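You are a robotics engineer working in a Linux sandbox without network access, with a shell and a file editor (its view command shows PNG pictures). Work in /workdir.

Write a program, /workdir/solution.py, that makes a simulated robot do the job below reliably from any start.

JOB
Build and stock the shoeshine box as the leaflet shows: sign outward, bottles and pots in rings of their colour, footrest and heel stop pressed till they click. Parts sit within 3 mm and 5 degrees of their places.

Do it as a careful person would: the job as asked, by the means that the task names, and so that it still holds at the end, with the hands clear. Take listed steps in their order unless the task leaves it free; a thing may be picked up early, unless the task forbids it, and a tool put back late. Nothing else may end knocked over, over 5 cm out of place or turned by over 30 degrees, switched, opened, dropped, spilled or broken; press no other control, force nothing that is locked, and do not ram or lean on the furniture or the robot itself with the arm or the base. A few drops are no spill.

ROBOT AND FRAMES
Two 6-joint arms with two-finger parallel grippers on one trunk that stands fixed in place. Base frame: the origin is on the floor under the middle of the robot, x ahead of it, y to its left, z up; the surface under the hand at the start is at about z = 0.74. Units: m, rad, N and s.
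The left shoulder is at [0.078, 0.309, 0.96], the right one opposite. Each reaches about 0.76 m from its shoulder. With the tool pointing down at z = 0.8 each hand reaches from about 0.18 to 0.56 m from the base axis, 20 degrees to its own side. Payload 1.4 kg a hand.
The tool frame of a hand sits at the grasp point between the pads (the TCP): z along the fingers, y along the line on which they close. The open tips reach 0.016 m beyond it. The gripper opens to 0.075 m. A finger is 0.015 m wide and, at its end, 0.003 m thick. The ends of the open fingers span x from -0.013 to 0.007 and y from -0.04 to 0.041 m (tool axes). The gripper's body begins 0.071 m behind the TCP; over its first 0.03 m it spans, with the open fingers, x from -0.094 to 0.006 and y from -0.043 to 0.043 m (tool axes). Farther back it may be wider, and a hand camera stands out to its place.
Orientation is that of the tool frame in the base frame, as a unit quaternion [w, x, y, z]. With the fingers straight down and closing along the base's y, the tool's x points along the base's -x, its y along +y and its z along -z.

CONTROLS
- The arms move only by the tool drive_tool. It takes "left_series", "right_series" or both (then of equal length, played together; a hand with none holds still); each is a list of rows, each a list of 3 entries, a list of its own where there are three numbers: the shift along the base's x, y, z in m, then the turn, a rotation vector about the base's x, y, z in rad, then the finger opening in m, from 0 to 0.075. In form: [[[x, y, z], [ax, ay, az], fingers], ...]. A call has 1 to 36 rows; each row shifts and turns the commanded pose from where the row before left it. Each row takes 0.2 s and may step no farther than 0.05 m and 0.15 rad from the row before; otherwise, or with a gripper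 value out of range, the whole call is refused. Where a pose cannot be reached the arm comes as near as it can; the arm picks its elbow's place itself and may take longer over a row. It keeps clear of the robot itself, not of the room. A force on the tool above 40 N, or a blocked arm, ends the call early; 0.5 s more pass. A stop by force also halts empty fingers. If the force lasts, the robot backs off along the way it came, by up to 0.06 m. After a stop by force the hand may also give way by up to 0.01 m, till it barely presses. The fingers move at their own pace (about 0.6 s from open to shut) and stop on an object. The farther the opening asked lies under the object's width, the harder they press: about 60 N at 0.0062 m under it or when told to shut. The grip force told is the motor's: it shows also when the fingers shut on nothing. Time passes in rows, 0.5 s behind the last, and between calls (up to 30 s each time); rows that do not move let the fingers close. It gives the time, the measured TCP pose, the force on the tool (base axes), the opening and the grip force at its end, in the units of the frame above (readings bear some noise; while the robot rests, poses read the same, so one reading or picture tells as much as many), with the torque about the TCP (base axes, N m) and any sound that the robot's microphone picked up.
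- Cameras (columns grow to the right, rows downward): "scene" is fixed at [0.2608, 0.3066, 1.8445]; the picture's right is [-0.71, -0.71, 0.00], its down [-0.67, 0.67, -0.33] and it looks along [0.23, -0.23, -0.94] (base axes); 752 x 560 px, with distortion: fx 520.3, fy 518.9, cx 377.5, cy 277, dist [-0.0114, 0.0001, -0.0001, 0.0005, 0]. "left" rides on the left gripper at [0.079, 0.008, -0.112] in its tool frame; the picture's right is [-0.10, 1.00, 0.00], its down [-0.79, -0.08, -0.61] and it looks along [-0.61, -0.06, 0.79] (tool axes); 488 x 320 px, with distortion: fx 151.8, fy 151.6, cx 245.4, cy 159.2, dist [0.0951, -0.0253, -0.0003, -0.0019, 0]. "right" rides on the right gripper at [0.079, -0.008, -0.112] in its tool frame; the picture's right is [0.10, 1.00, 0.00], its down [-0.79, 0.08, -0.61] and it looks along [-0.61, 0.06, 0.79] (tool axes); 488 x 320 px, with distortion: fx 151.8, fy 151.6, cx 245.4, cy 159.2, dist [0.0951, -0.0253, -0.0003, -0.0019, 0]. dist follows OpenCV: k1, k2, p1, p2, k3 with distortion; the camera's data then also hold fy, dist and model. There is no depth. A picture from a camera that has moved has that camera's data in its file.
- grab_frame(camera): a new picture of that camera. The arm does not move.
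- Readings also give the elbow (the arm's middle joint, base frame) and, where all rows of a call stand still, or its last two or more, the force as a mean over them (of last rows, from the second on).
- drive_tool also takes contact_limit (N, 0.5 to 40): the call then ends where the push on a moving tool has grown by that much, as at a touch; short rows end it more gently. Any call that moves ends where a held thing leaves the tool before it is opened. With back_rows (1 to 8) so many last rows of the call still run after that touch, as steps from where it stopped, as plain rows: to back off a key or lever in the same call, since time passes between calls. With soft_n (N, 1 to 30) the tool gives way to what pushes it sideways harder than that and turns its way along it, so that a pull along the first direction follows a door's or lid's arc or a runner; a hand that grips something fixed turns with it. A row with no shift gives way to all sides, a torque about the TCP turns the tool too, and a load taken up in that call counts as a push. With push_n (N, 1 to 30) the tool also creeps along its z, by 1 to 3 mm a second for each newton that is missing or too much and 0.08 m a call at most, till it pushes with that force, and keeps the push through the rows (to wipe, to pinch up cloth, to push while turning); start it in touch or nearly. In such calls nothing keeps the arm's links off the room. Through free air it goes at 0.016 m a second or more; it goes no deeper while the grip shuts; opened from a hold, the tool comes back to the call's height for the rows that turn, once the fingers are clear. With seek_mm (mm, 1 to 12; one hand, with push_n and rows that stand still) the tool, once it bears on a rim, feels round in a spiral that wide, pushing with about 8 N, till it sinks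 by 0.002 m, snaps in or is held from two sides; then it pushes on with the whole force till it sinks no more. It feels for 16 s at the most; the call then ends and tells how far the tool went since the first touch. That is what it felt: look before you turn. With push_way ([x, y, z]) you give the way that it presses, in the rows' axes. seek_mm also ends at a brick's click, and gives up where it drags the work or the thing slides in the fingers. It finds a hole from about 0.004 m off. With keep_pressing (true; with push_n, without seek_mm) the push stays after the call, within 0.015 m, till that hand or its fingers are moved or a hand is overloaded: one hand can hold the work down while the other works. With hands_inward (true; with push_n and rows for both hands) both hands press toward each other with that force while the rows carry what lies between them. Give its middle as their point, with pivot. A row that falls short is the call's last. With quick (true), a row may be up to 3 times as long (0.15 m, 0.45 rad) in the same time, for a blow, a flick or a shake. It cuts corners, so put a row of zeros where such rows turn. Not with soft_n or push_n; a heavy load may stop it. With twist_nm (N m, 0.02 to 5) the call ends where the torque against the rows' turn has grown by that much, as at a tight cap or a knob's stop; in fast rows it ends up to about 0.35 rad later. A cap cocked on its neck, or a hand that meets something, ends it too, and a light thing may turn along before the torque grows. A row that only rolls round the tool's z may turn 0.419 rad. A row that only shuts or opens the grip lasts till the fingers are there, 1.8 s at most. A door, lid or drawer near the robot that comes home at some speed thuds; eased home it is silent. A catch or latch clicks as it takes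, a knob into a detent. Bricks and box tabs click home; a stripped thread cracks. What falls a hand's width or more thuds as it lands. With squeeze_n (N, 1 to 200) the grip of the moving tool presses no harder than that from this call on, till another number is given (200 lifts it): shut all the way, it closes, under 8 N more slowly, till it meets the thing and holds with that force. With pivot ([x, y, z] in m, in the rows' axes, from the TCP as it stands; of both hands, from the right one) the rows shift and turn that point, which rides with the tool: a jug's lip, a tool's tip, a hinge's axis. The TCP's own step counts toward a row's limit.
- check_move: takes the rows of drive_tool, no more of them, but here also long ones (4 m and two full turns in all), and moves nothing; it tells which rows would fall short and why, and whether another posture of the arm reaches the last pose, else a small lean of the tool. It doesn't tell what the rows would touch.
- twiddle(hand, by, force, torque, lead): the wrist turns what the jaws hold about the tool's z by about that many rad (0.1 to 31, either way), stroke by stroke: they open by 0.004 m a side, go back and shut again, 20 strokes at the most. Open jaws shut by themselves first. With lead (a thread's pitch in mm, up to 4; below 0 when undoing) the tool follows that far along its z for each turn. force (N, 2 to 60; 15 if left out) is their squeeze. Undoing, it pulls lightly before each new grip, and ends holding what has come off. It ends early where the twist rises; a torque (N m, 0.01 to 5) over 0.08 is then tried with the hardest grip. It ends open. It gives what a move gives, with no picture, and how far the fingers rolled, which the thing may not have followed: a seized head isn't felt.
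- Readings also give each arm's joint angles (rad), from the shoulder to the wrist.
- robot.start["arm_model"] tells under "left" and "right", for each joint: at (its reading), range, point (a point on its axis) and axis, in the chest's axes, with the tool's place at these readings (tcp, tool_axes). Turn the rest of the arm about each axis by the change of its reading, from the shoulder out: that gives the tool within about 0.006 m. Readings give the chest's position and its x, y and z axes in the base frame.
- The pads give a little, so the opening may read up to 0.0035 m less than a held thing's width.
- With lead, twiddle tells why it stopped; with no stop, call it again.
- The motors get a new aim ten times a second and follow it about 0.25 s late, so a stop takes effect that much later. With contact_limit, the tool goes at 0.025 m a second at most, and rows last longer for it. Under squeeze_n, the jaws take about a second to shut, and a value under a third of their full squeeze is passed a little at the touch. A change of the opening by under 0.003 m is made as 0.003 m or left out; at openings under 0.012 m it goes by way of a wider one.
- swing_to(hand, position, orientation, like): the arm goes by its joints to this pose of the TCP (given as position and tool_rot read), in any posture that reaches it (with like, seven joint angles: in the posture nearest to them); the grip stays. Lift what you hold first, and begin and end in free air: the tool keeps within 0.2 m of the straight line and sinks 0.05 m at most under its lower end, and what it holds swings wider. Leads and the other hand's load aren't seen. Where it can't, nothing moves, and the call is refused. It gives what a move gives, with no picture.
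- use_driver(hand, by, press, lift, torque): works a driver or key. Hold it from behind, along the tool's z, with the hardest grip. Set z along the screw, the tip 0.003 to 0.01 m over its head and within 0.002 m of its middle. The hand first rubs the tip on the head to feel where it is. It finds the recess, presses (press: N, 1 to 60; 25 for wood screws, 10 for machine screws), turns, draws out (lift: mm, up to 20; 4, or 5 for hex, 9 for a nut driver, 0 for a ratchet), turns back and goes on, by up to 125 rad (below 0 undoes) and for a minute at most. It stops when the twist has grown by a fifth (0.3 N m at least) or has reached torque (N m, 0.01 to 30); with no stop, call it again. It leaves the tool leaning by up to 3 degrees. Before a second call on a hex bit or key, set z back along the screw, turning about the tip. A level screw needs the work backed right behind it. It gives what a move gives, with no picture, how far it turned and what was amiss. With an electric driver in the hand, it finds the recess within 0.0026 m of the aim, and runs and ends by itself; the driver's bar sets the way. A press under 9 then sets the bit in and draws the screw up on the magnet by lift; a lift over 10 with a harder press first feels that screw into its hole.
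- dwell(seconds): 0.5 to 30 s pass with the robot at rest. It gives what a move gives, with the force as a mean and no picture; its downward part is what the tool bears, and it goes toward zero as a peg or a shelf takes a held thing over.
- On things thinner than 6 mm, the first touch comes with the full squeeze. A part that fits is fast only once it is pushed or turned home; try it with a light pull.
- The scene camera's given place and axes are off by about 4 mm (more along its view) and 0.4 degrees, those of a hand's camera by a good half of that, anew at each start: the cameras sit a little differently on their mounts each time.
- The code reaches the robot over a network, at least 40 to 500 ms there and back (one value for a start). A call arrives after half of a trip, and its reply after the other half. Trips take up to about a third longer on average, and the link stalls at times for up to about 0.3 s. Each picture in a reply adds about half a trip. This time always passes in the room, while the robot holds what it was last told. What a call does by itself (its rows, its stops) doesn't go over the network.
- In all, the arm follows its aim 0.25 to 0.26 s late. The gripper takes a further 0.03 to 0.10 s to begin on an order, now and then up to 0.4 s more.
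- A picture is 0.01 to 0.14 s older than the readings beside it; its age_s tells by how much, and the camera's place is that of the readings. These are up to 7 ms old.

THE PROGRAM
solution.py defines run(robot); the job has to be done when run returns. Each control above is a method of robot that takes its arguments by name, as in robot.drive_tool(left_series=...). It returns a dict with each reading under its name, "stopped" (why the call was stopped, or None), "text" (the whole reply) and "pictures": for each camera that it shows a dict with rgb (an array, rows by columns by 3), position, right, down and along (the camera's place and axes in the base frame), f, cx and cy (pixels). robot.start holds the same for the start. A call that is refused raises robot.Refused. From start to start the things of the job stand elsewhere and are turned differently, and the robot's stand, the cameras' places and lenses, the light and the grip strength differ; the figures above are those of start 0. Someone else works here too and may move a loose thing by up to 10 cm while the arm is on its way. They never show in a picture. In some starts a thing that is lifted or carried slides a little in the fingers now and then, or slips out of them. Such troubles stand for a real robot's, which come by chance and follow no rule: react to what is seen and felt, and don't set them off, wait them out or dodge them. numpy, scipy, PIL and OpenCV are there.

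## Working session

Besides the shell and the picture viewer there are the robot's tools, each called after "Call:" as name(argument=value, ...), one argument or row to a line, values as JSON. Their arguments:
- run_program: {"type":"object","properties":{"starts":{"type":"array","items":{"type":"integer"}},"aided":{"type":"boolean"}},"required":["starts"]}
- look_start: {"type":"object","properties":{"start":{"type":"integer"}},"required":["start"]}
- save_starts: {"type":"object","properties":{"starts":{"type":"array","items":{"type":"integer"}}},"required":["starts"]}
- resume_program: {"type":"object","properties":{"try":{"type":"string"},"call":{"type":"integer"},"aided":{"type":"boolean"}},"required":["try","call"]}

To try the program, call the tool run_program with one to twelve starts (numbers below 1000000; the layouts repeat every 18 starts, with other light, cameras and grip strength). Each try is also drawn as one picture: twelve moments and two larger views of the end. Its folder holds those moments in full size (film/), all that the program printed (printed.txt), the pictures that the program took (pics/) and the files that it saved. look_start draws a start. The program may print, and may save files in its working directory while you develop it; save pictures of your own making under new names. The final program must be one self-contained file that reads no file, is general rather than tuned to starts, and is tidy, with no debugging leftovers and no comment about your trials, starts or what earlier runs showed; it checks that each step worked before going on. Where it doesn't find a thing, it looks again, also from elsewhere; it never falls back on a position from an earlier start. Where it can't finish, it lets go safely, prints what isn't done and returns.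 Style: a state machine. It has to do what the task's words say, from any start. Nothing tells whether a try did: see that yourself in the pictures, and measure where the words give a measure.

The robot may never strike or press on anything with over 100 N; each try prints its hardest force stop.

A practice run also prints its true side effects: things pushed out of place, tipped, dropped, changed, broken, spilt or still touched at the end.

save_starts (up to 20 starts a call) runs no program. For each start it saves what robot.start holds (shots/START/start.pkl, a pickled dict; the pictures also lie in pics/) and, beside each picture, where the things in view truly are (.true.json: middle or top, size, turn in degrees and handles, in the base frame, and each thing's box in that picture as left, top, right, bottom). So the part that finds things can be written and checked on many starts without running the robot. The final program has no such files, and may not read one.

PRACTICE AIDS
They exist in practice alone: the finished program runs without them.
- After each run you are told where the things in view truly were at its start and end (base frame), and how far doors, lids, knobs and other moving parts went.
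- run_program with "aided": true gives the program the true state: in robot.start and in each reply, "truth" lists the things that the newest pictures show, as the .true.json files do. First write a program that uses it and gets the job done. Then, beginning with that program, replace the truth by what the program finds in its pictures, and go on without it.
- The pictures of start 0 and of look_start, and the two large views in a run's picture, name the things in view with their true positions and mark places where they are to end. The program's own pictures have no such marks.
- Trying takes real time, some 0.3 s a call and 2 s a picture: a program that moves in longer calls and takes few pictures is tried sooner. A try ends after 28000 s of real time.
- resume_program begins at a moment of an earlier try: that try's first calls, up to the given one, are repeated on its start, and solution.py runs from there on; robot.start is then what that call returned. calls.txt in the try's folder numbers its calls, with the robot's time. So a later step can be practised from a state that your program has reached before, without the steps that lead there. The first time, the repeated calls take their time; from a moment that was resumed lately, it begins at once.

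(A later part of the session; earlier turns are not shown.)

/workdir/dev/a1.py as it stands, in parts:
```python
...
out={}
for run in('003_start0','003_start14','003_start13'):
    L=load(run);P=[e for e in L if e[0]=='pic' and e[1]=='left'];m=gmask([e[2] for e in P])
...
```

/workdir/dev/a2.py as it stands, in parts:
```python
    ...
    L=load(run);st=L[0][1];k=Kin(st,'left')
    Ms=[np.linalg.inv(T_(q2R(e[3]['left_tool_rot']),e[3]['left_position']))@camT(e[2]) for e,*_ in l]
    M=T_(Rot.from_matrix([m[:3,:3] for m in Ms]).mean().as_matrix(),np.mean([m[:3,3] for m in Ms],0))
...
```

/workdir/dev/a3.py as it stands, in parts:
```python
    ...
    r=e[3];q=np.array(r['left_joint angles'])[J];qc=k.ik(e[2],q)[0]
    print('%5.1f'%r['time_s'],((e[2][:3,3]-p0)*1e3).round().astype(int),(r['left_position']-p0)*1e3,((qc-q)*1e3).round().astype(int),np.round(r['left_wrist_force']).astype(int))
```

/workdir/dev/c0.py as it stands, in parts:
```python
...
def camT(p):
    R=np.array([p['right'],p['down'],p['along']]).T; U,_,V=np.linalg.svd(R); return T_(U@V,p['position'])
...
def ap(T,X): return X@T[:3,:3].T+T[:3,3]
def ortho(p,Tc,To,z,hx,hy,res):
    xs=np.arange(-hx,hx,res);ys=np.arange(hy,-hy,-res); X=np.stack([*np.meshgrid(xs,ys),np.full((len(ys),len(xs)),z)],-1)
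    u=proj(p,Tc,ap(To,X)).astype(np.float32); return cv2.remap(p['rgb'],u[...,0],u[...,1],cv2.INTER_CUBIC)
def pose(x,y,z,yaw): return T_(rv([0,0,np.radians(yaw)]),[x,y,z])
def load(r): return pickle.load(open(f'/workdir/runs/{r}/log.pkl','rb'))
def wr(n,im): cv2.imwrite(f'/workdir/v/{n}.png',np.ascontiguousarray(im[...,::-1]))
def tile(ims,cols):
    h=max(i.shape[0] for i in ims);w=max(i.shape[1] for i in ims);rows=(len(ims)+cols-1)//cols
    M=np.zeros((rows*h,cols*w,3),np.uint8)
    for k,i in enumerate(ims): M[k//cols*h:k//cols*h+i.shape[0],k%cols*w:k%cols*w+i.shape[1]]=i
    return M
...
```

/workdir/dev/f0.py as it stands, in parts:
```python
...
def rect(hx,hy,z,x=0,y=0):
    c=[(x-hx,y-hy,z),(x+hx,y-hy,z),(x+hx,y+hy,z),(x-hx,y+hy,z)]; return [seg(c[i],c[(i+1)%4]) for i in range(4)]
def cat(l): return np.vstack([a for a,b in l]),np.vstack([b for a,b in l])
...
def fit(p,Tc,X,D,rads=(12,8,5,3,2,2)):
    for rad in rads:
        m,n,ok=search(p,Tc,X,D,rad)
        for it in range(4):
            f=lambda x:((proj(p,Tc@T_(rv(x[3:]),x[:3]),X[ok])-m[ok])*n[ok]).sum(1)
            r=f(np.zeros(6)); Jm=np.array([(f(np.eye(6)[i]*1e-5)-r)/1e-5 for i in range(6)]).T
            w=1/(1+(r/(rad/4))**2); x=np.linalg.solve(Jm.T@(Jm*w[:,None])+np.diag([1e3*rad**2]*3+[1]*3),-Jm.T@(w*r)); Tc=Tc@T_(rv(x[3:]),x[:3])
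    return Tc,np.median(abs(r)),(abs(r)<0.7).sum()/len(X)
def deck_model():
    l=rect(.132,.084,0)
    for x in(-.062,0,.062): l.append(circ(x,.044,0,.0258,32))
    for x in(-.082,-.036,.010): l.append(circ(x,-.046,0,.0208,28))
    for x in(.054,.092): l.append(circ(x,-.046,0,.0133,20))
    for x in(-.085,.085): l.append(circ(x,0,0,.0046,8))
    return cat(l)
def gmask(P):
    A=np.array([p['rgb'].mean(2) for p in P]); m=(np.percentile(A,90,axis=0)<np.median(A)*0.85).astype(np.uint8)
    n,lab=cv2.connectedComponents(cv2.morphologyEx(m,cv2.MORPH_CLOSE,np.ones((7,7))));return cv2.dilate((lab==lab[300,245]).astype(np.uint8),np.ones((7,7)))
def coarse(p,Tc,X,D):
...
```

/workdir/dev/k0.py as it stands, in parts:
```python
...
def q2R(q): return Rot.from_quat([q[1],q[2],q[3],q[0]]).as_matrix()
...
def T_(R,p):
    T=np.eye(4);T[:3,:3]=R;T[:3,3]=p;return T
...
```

View /workdir/v/c.png

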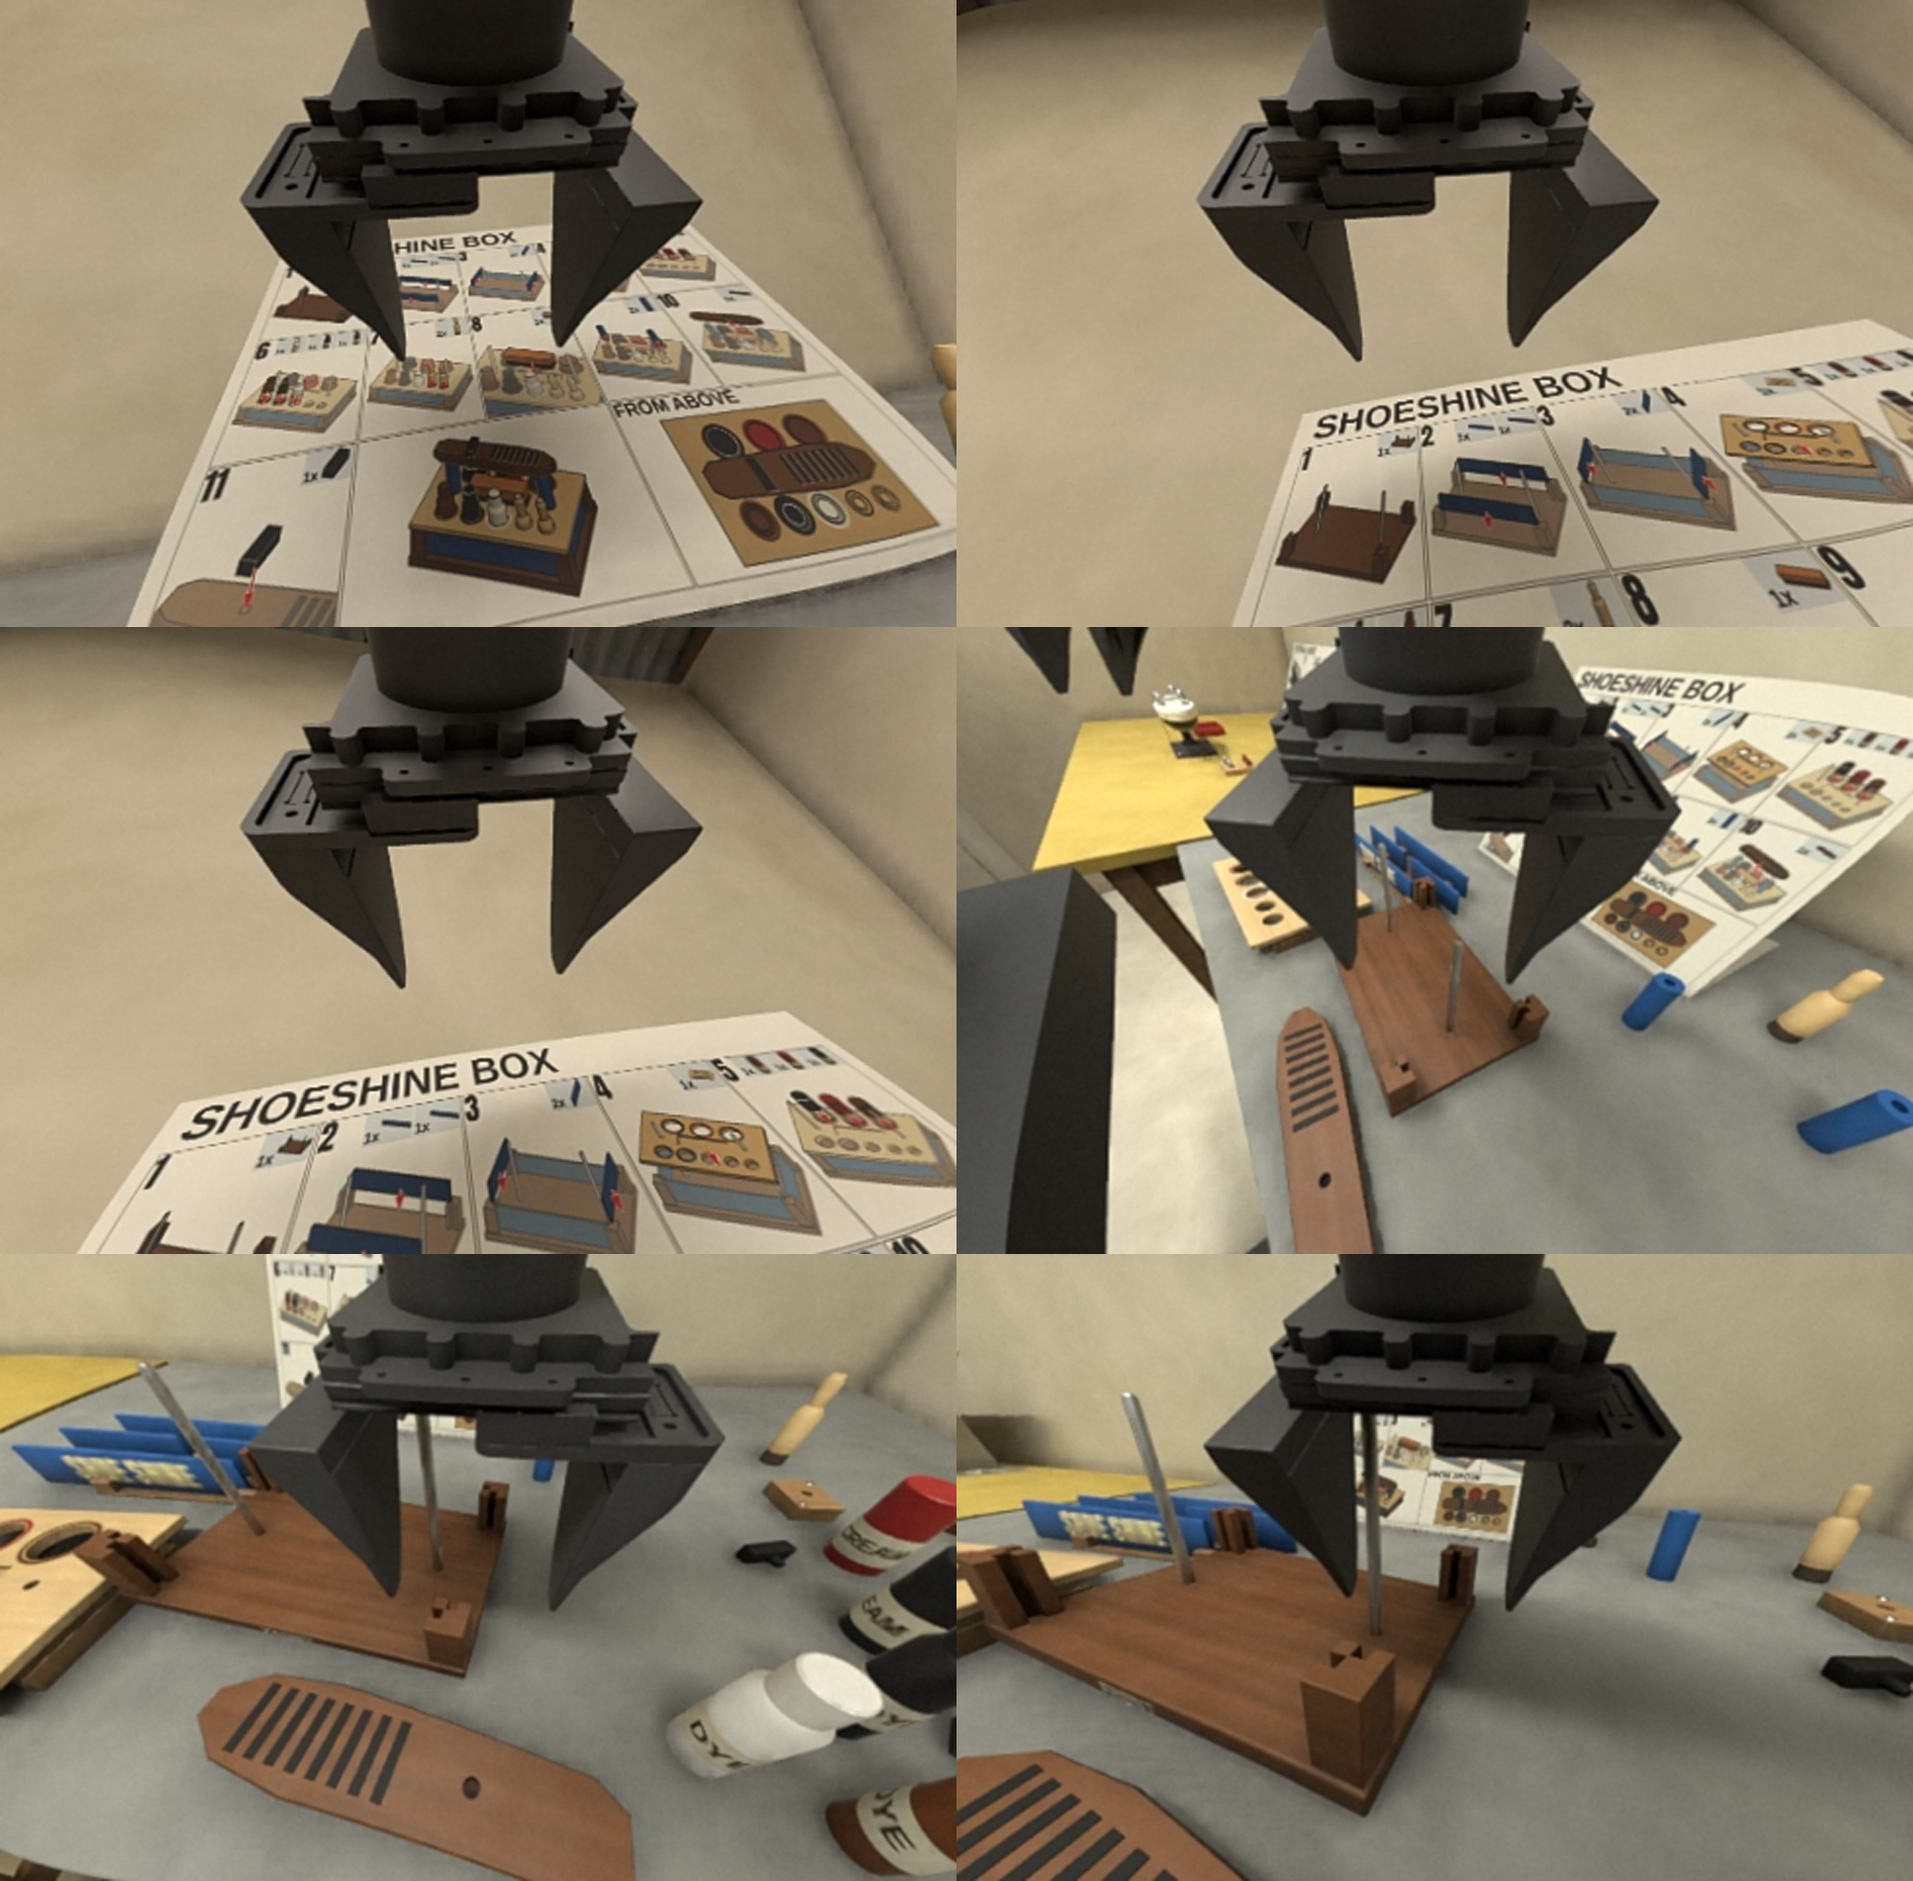

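View /workdir/v/b.png

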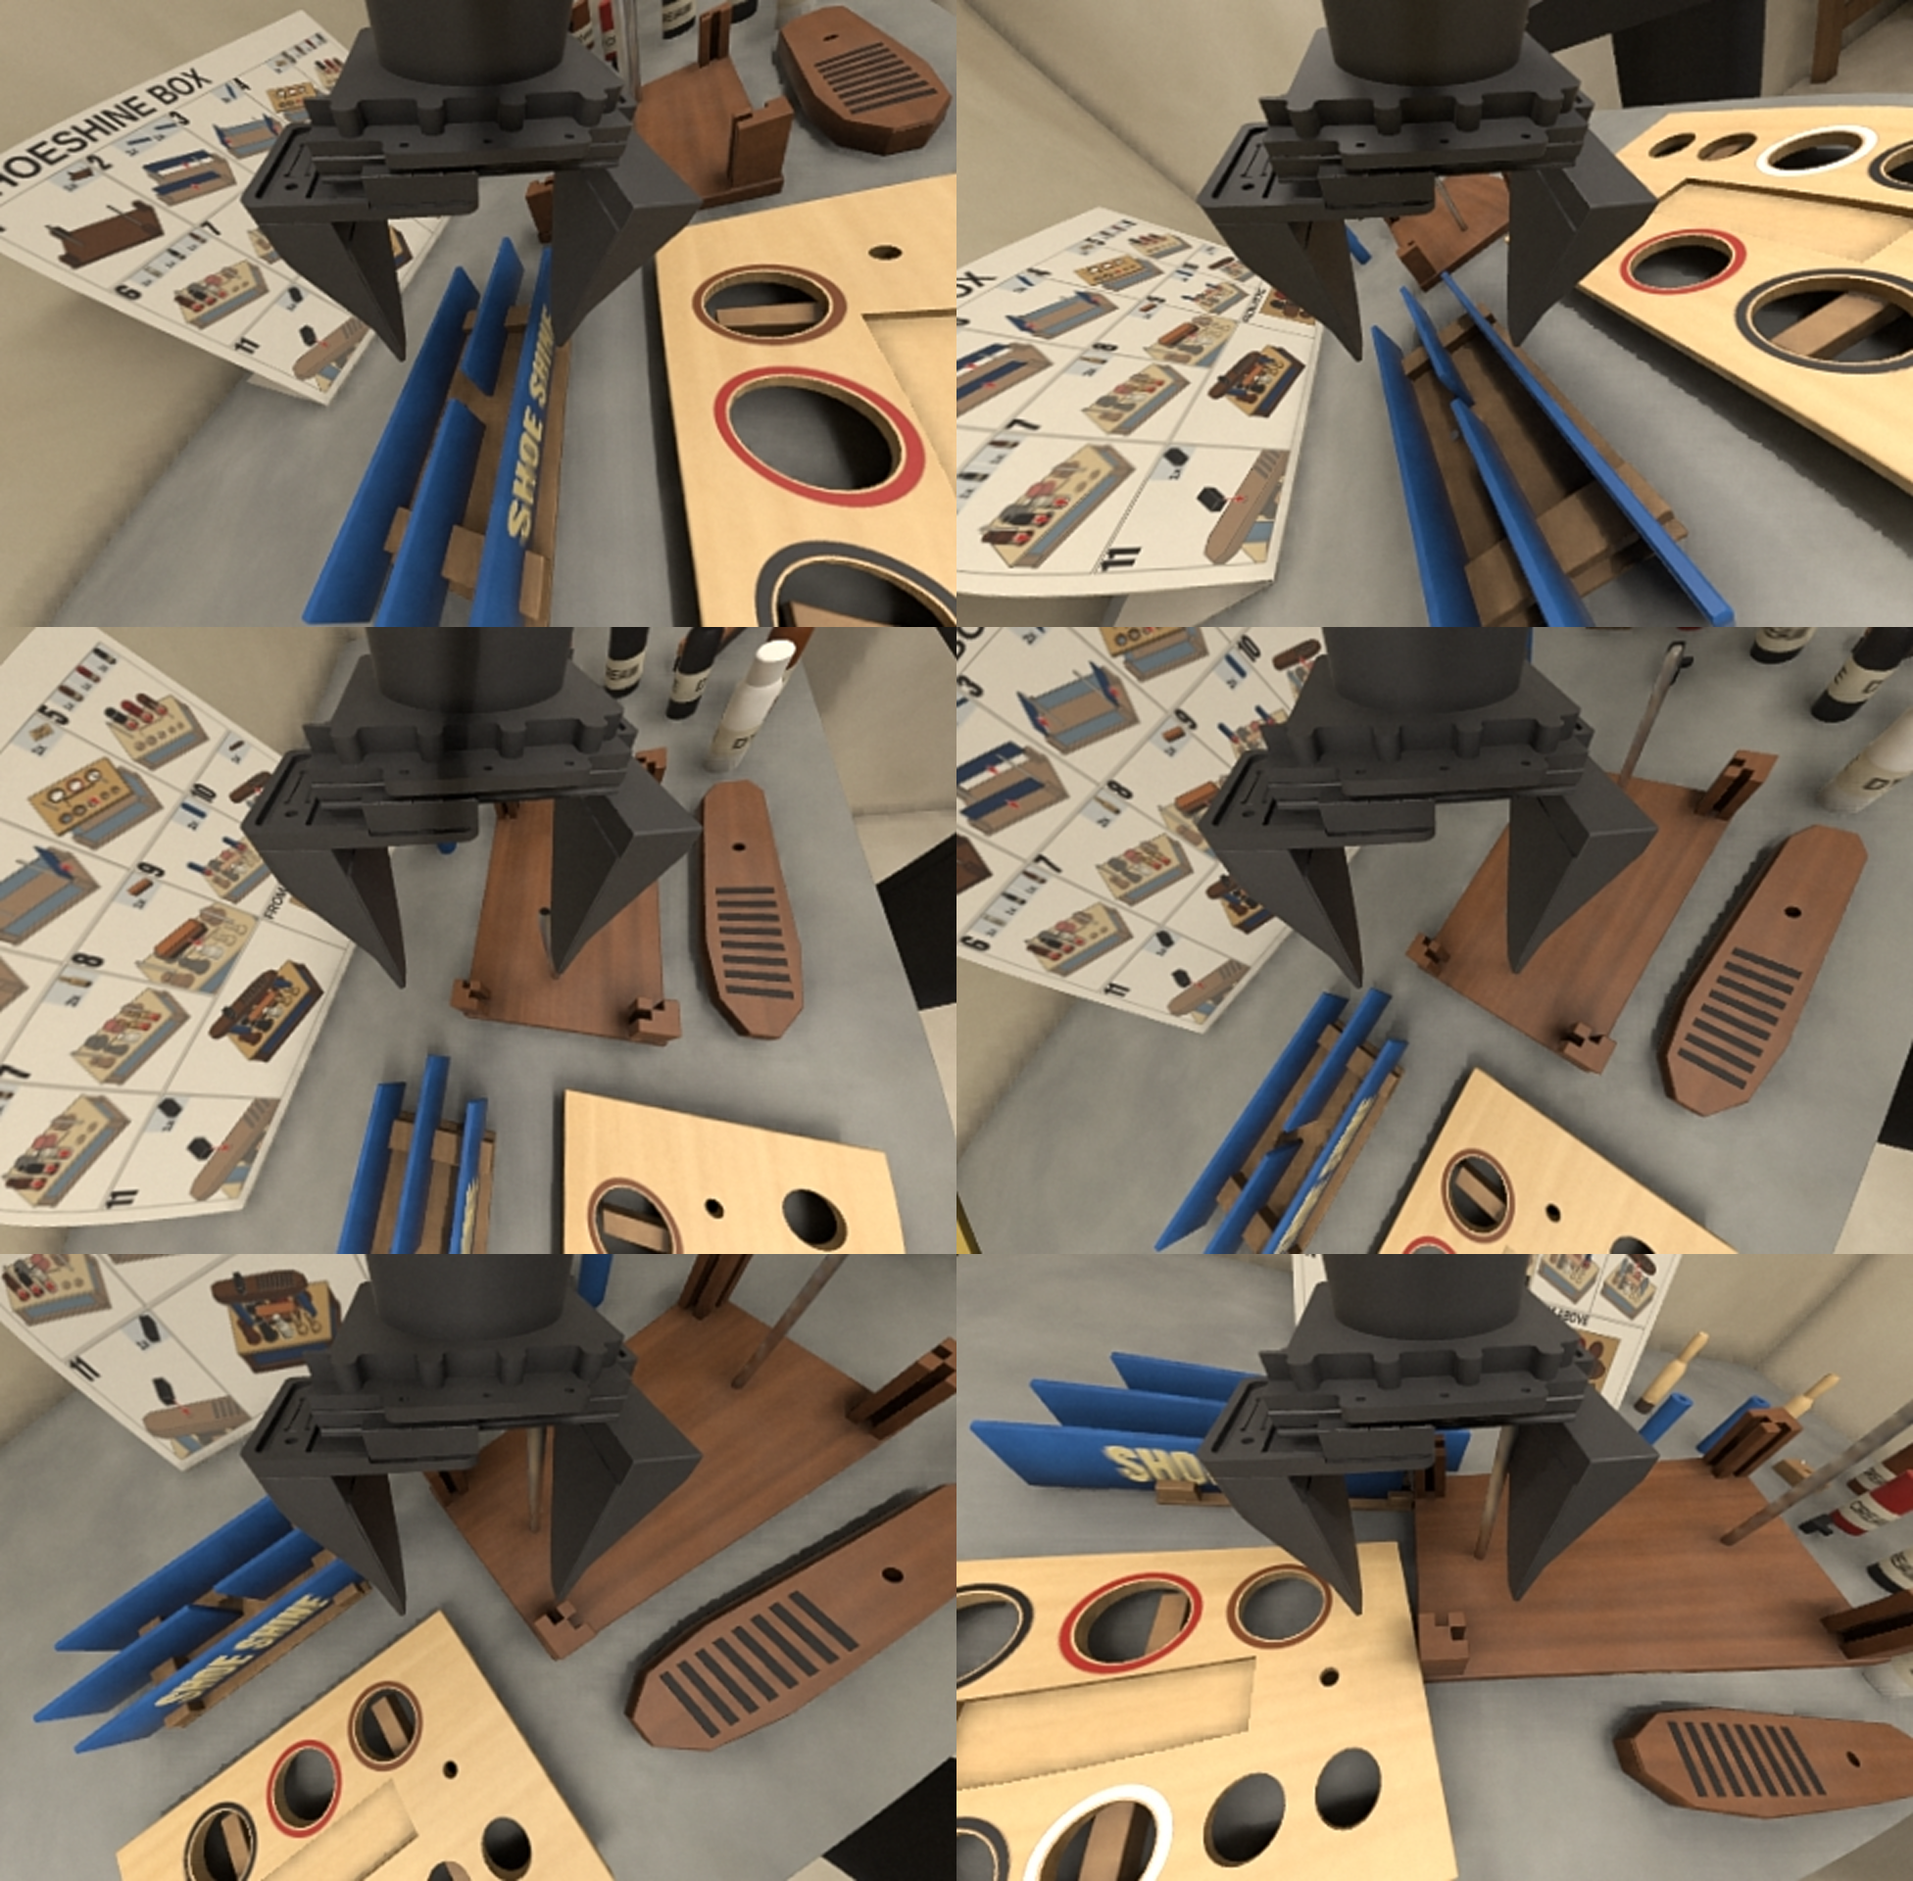

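View /workdir/v/d.png

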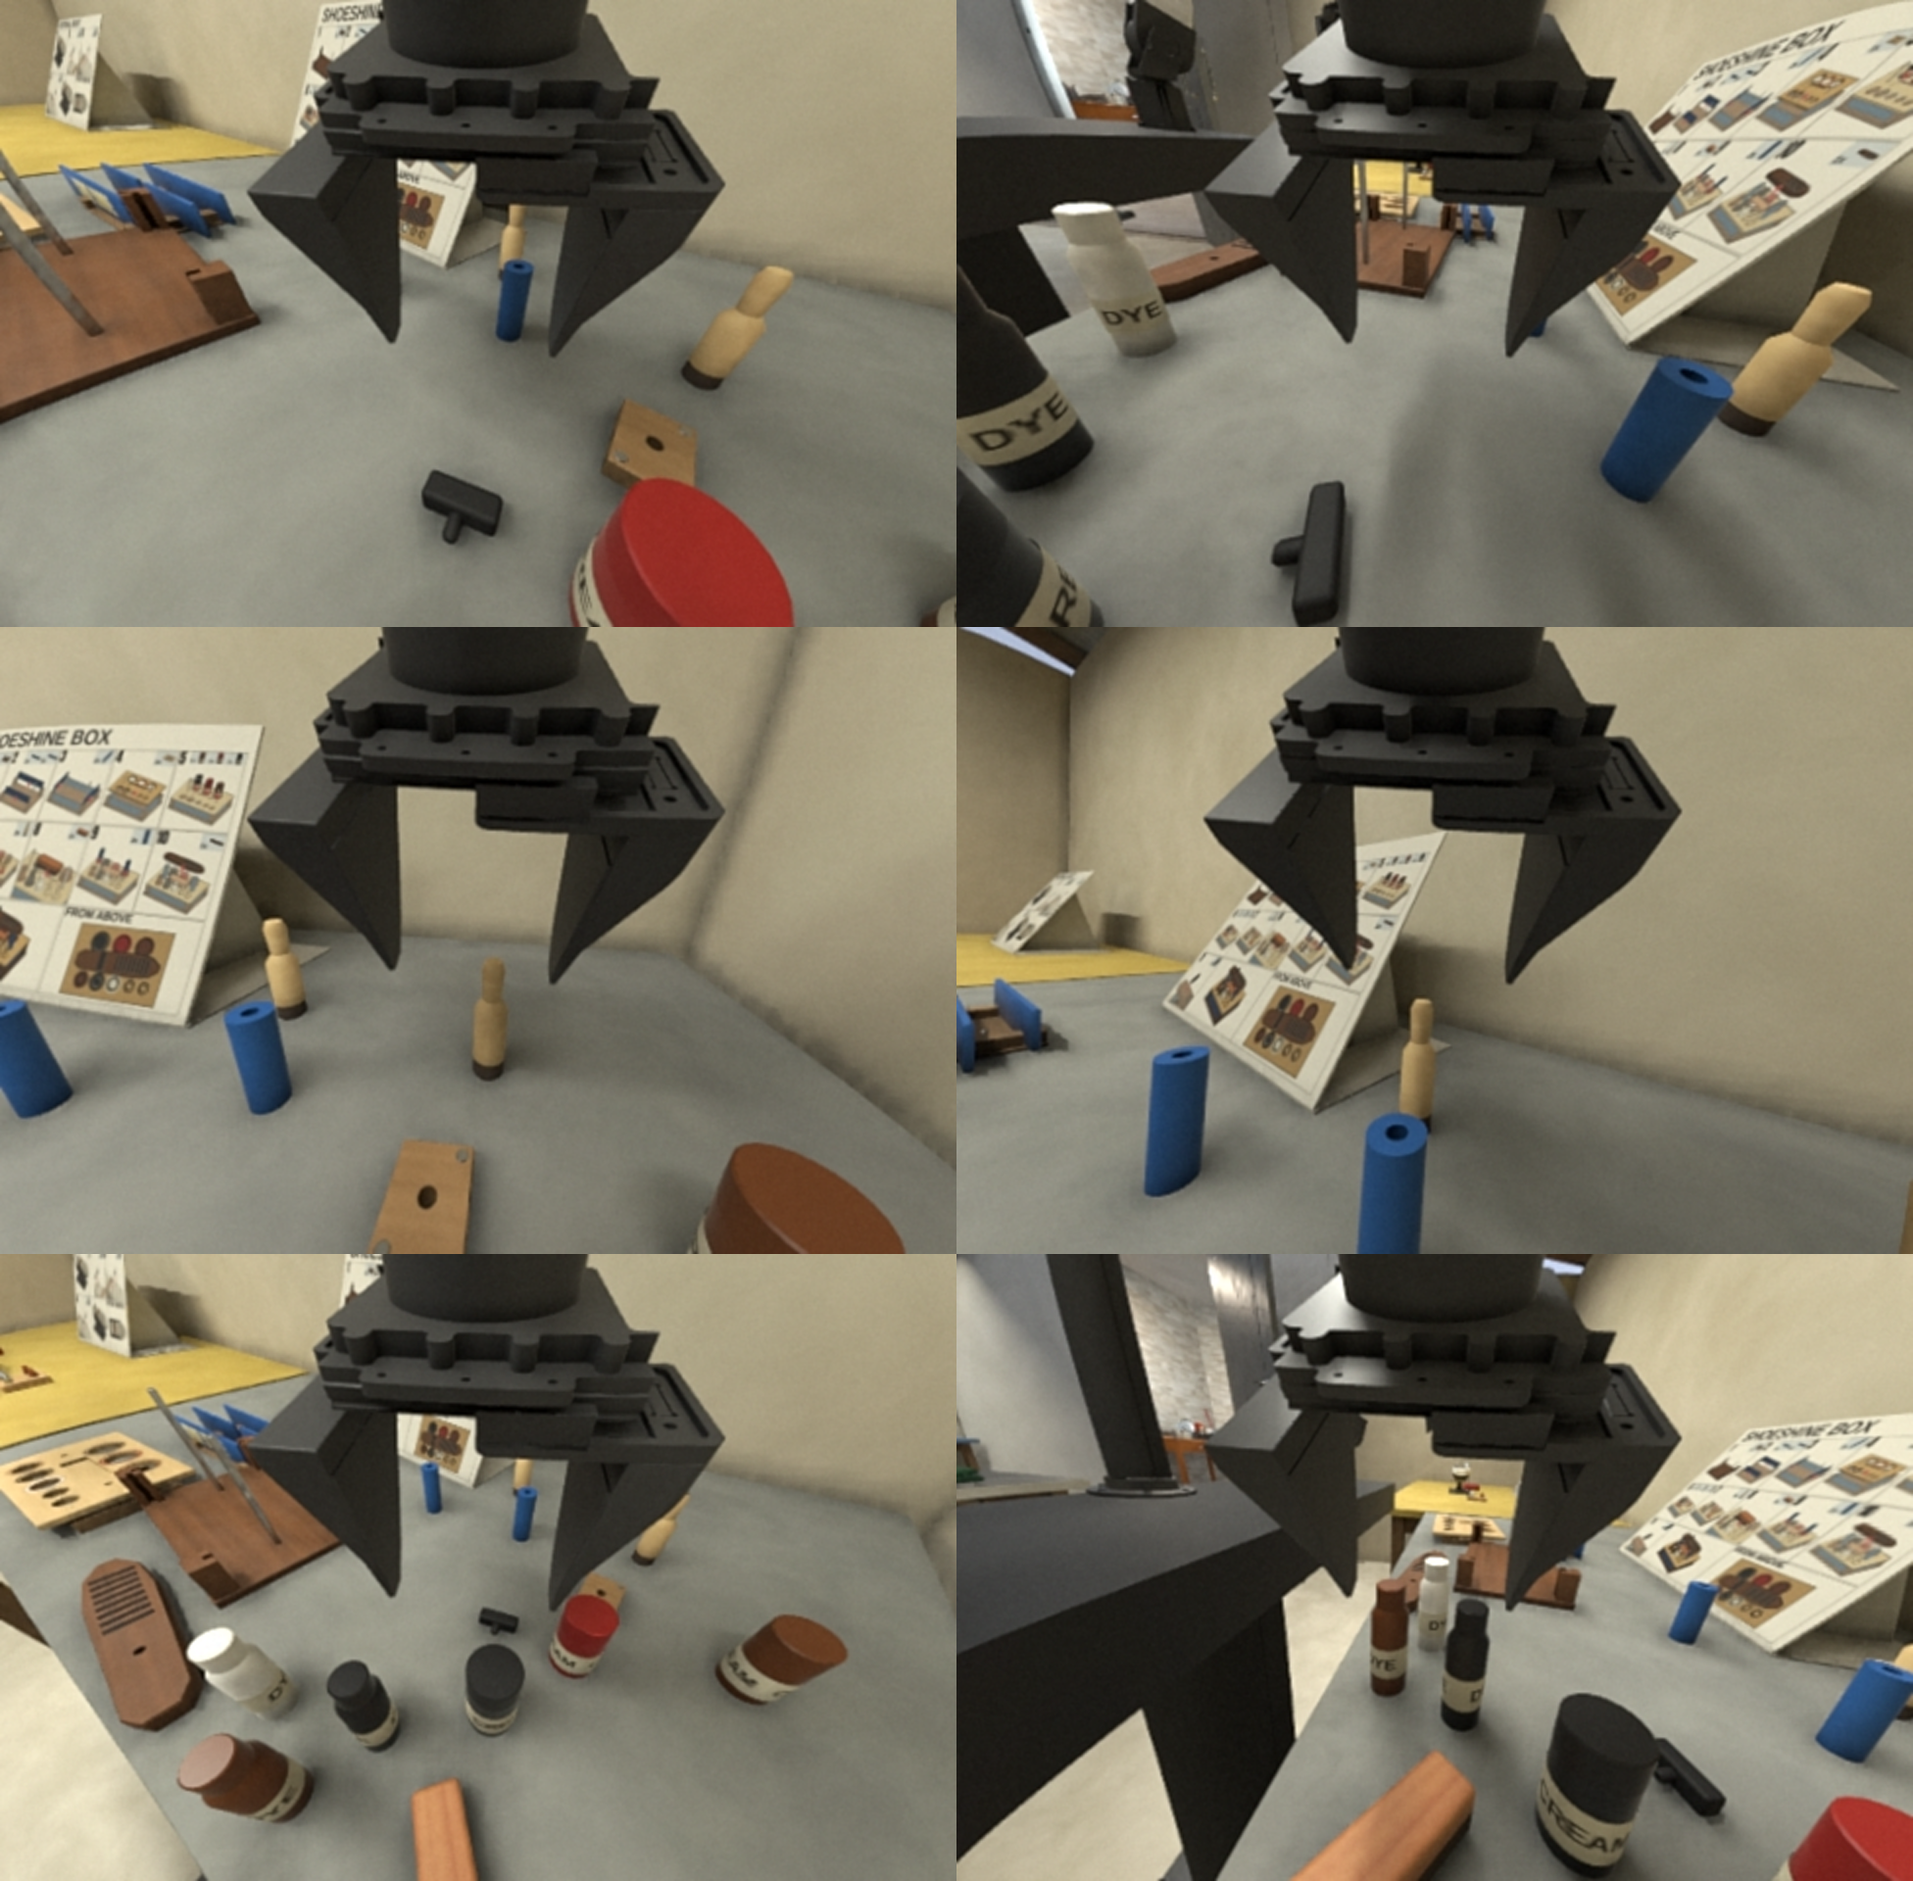

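View /workdir/v/a.png

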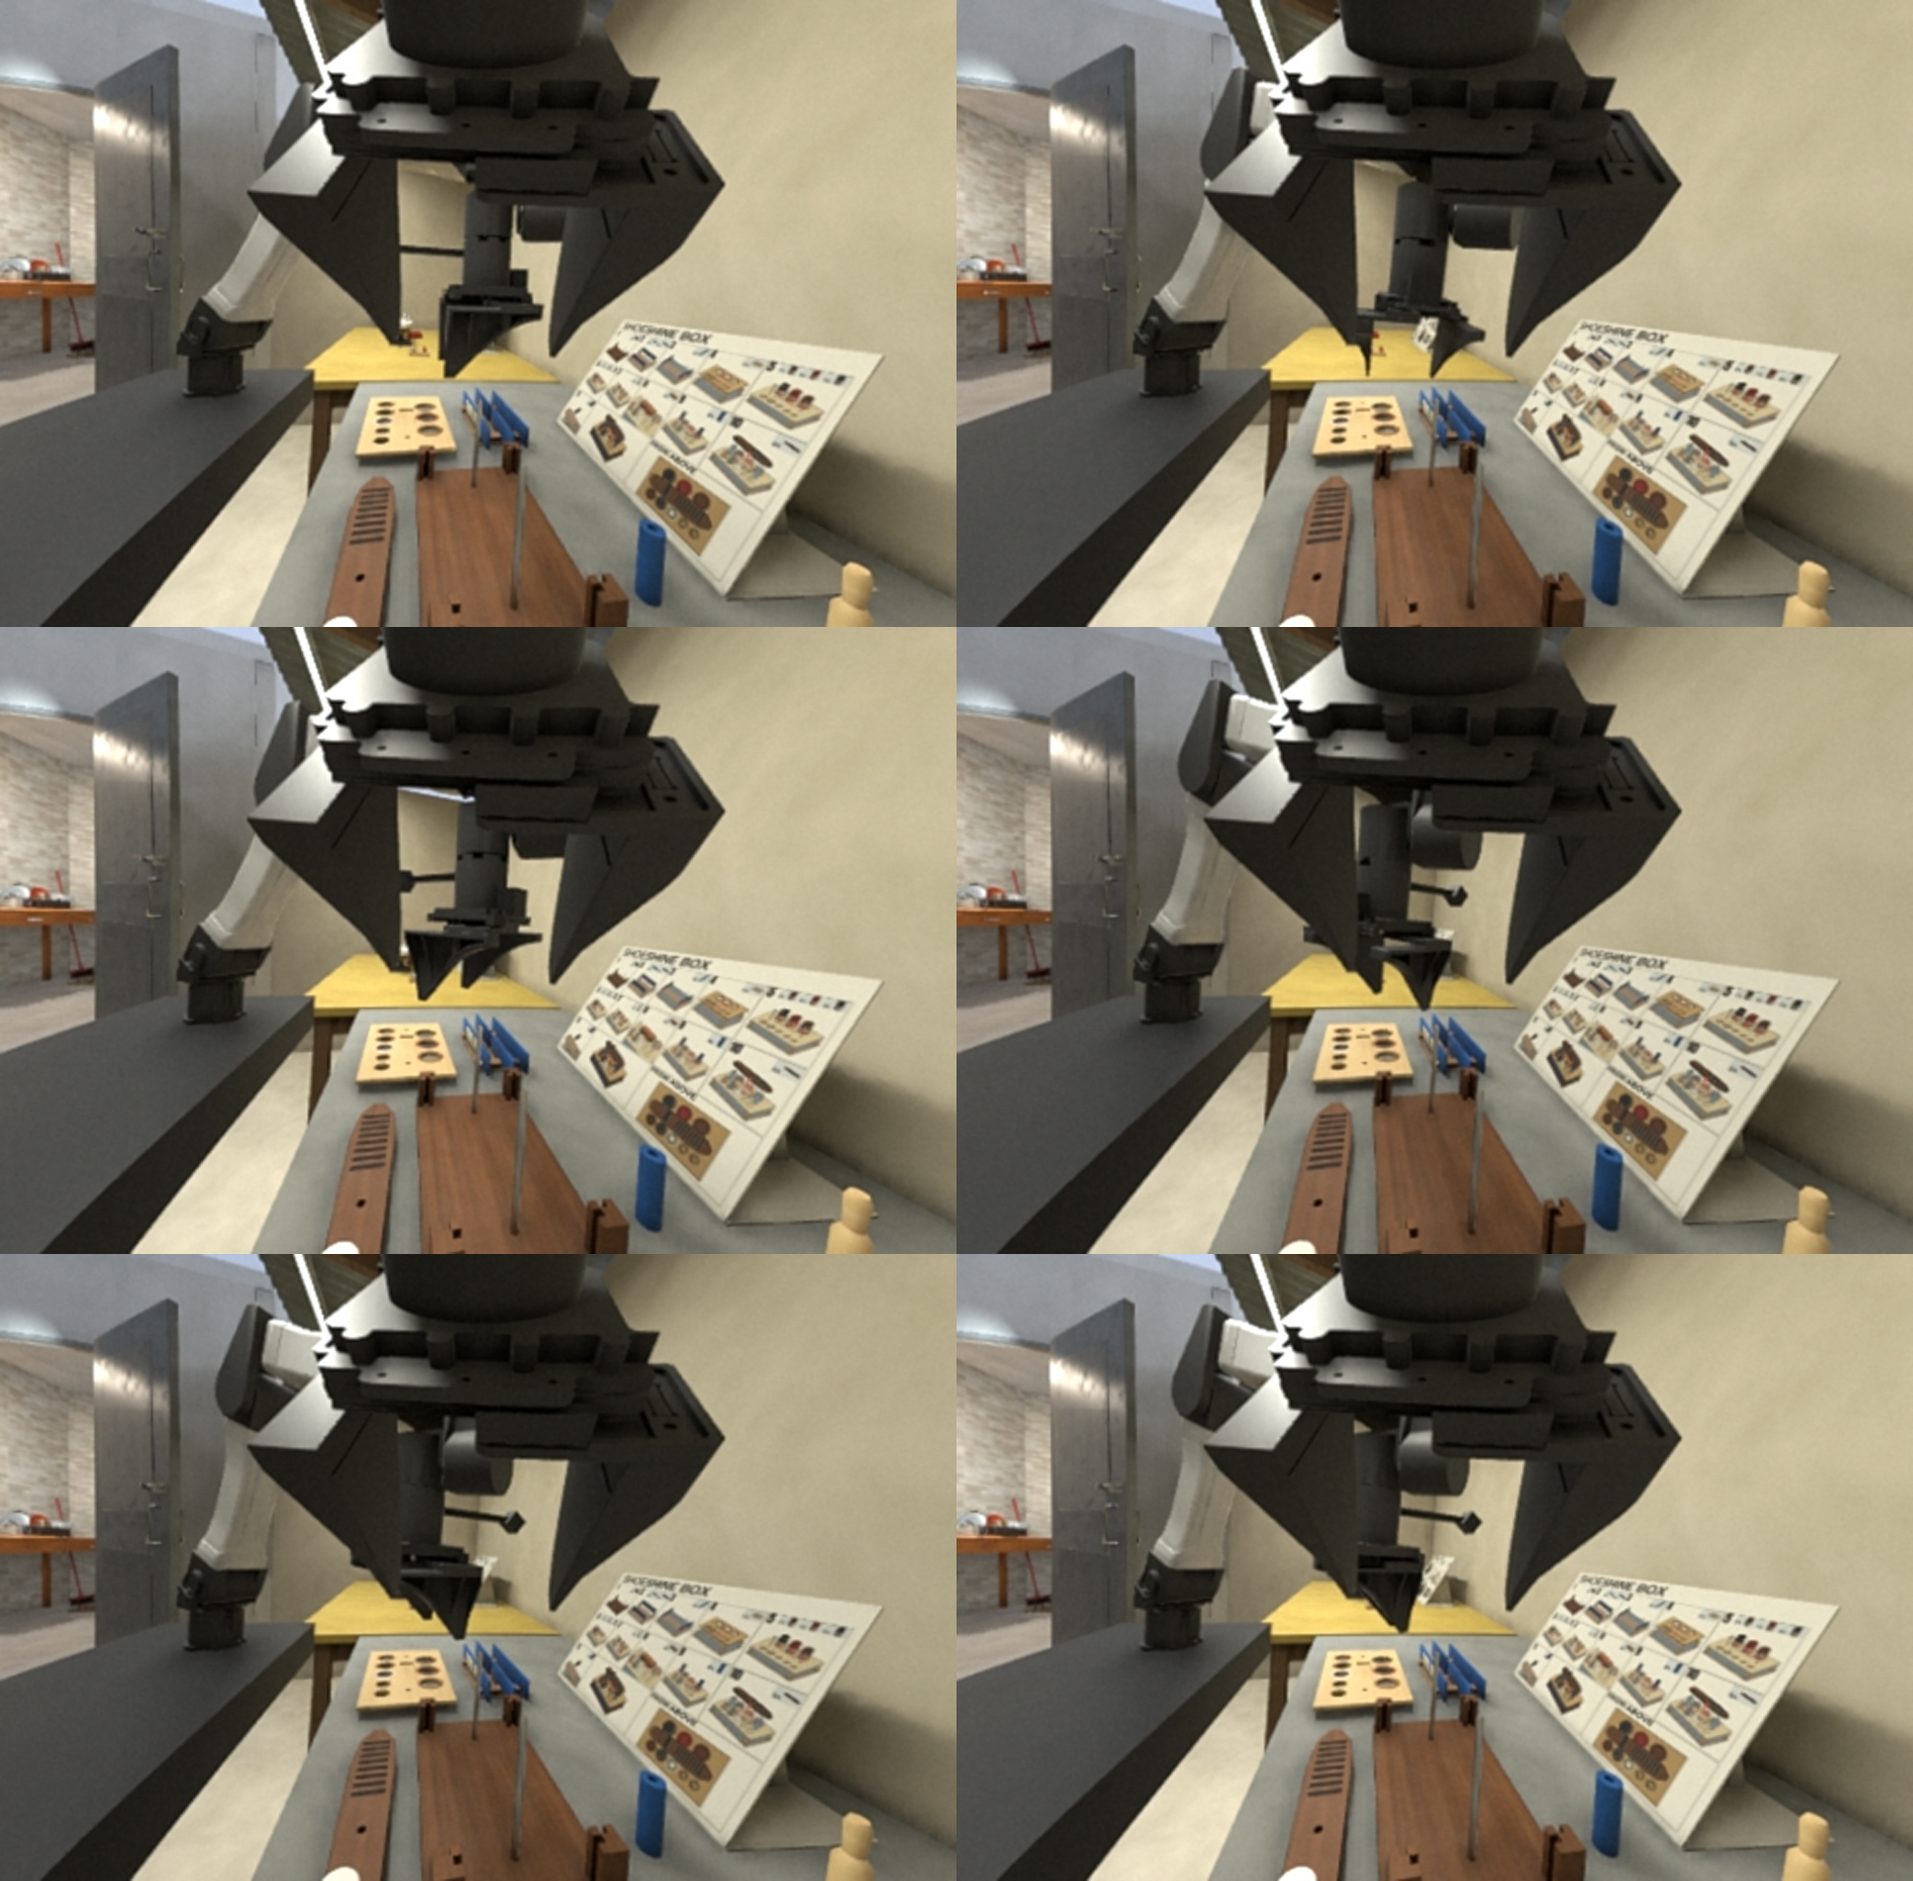

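```bash
cd /workdir
cd dev; cat > a4.py <<'E'
from f0 import *
def grid(im,hx,hy,res,st=0.01,ox=0,oy=0):
    im=im.copy()
    for x in np.arange(-int(hx/st),int(hx/st)+1)*st:
        c=int(round((x+hx)/res)); im[::6,min(c,im.shape[1]-1)]=(255,255,0); cv2.putText(im,'%d'%round((x+ox)*1e3),(c+1,10),0,.33,(0,255,0))
    for y in np.arange(-int(hy/st),int(hy/st)+1)*st:
        c=int(round((hy-y)/res)); im[min(c,im.shape[0]-1),::6]=(255,255,0); cv2.putText(im,'%d'%round((y+oy)*1e3),(0,c-1),0,.33,(0,255,0))
    return im
if __name__=='__main__':
    L=load('005_start0'); P=[e for e in L if e[0]=='pic' and e[1]!='scene']
    ims=[]
    for e,B,o in((P[0],np.array([[1,0,0],[0,0,1],[0,-1,0]]),[-0.02,-0.0,-0.11]),(P[2],np.array([[0,0,-1],[1,0,0],[0,-1,0]]),[-0.02,0,-0.11])):
        r=e[3];T=T_(q2R(r['left_tool_rot']),r['left_position'])@T_(B,o);p=dict(e[2]);p['rgb']=(255*(p['rgb']/255)**.5).astype(np.uint8)
        ims.append(grid(ortho(p,camT(p),T,0,.15,.15,.0005),.15,.15,.0005,.02,o[0] if B[0,0] else 0,.11))
    s=pickle.load(open('../shots/14/start.pkl','rb'));p=s['pictures']['scene'];p['rgb']=(255*(p['rgb']/255)**.5).astype(np.uint8)
    ims.append(cv2.resize(p['rgb'][:200,335:535],None,fx=3,fy=3,interpolation=cv2.INTER_CUBIC))
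    wr('a',tile(ims,3))
    X,D=deck_model();To=pose(.355,.385,.764,-90);X=ap(To,X);D=D@To[:3,:3].T
    m=gmask([e[2] for e in load('003_start0') if e[0]=='pic' and e[1]=='left']);ims=[]
    for i in(14,15,16):
        p=P[i][2];p['mask']=m;Tc,er,fr=fit(p,coarse(p,camT(p),X[::2],D[::2]),X,D,(6,4,3,2,2,1.5))
        F=pose(.447,.077,.74,-91);X2,D2=cat(rect(.132,.084,.008));Tc,er,fr=fit(p,Tc,np.r_[X,ap(F,X2)],np.r_[D,D2@F[:3,:3].T],(3,2,1.5,1.5));print(er,fr)
        ims.append(grid(ortho(p,Tc,F@pose(-.12,-.07,0,0),.052,.02,.02,.0001),.02,.02,.0001,.005,-.12,-.07))
        if i==15: im2=grid(ortho(p,Tc,pose(.305,.075,.758,90),0,.125,.04,.0002),.125,.04,.0002)
    wr('b',tile([tile(ims,3),im2],1))
E
python3 a4.py
```

```text
0.17573783120122638 0.36077844311377244
0.13442222299753162 0.4236526946107784
0.2007548451850307 0.5269461077844312
```

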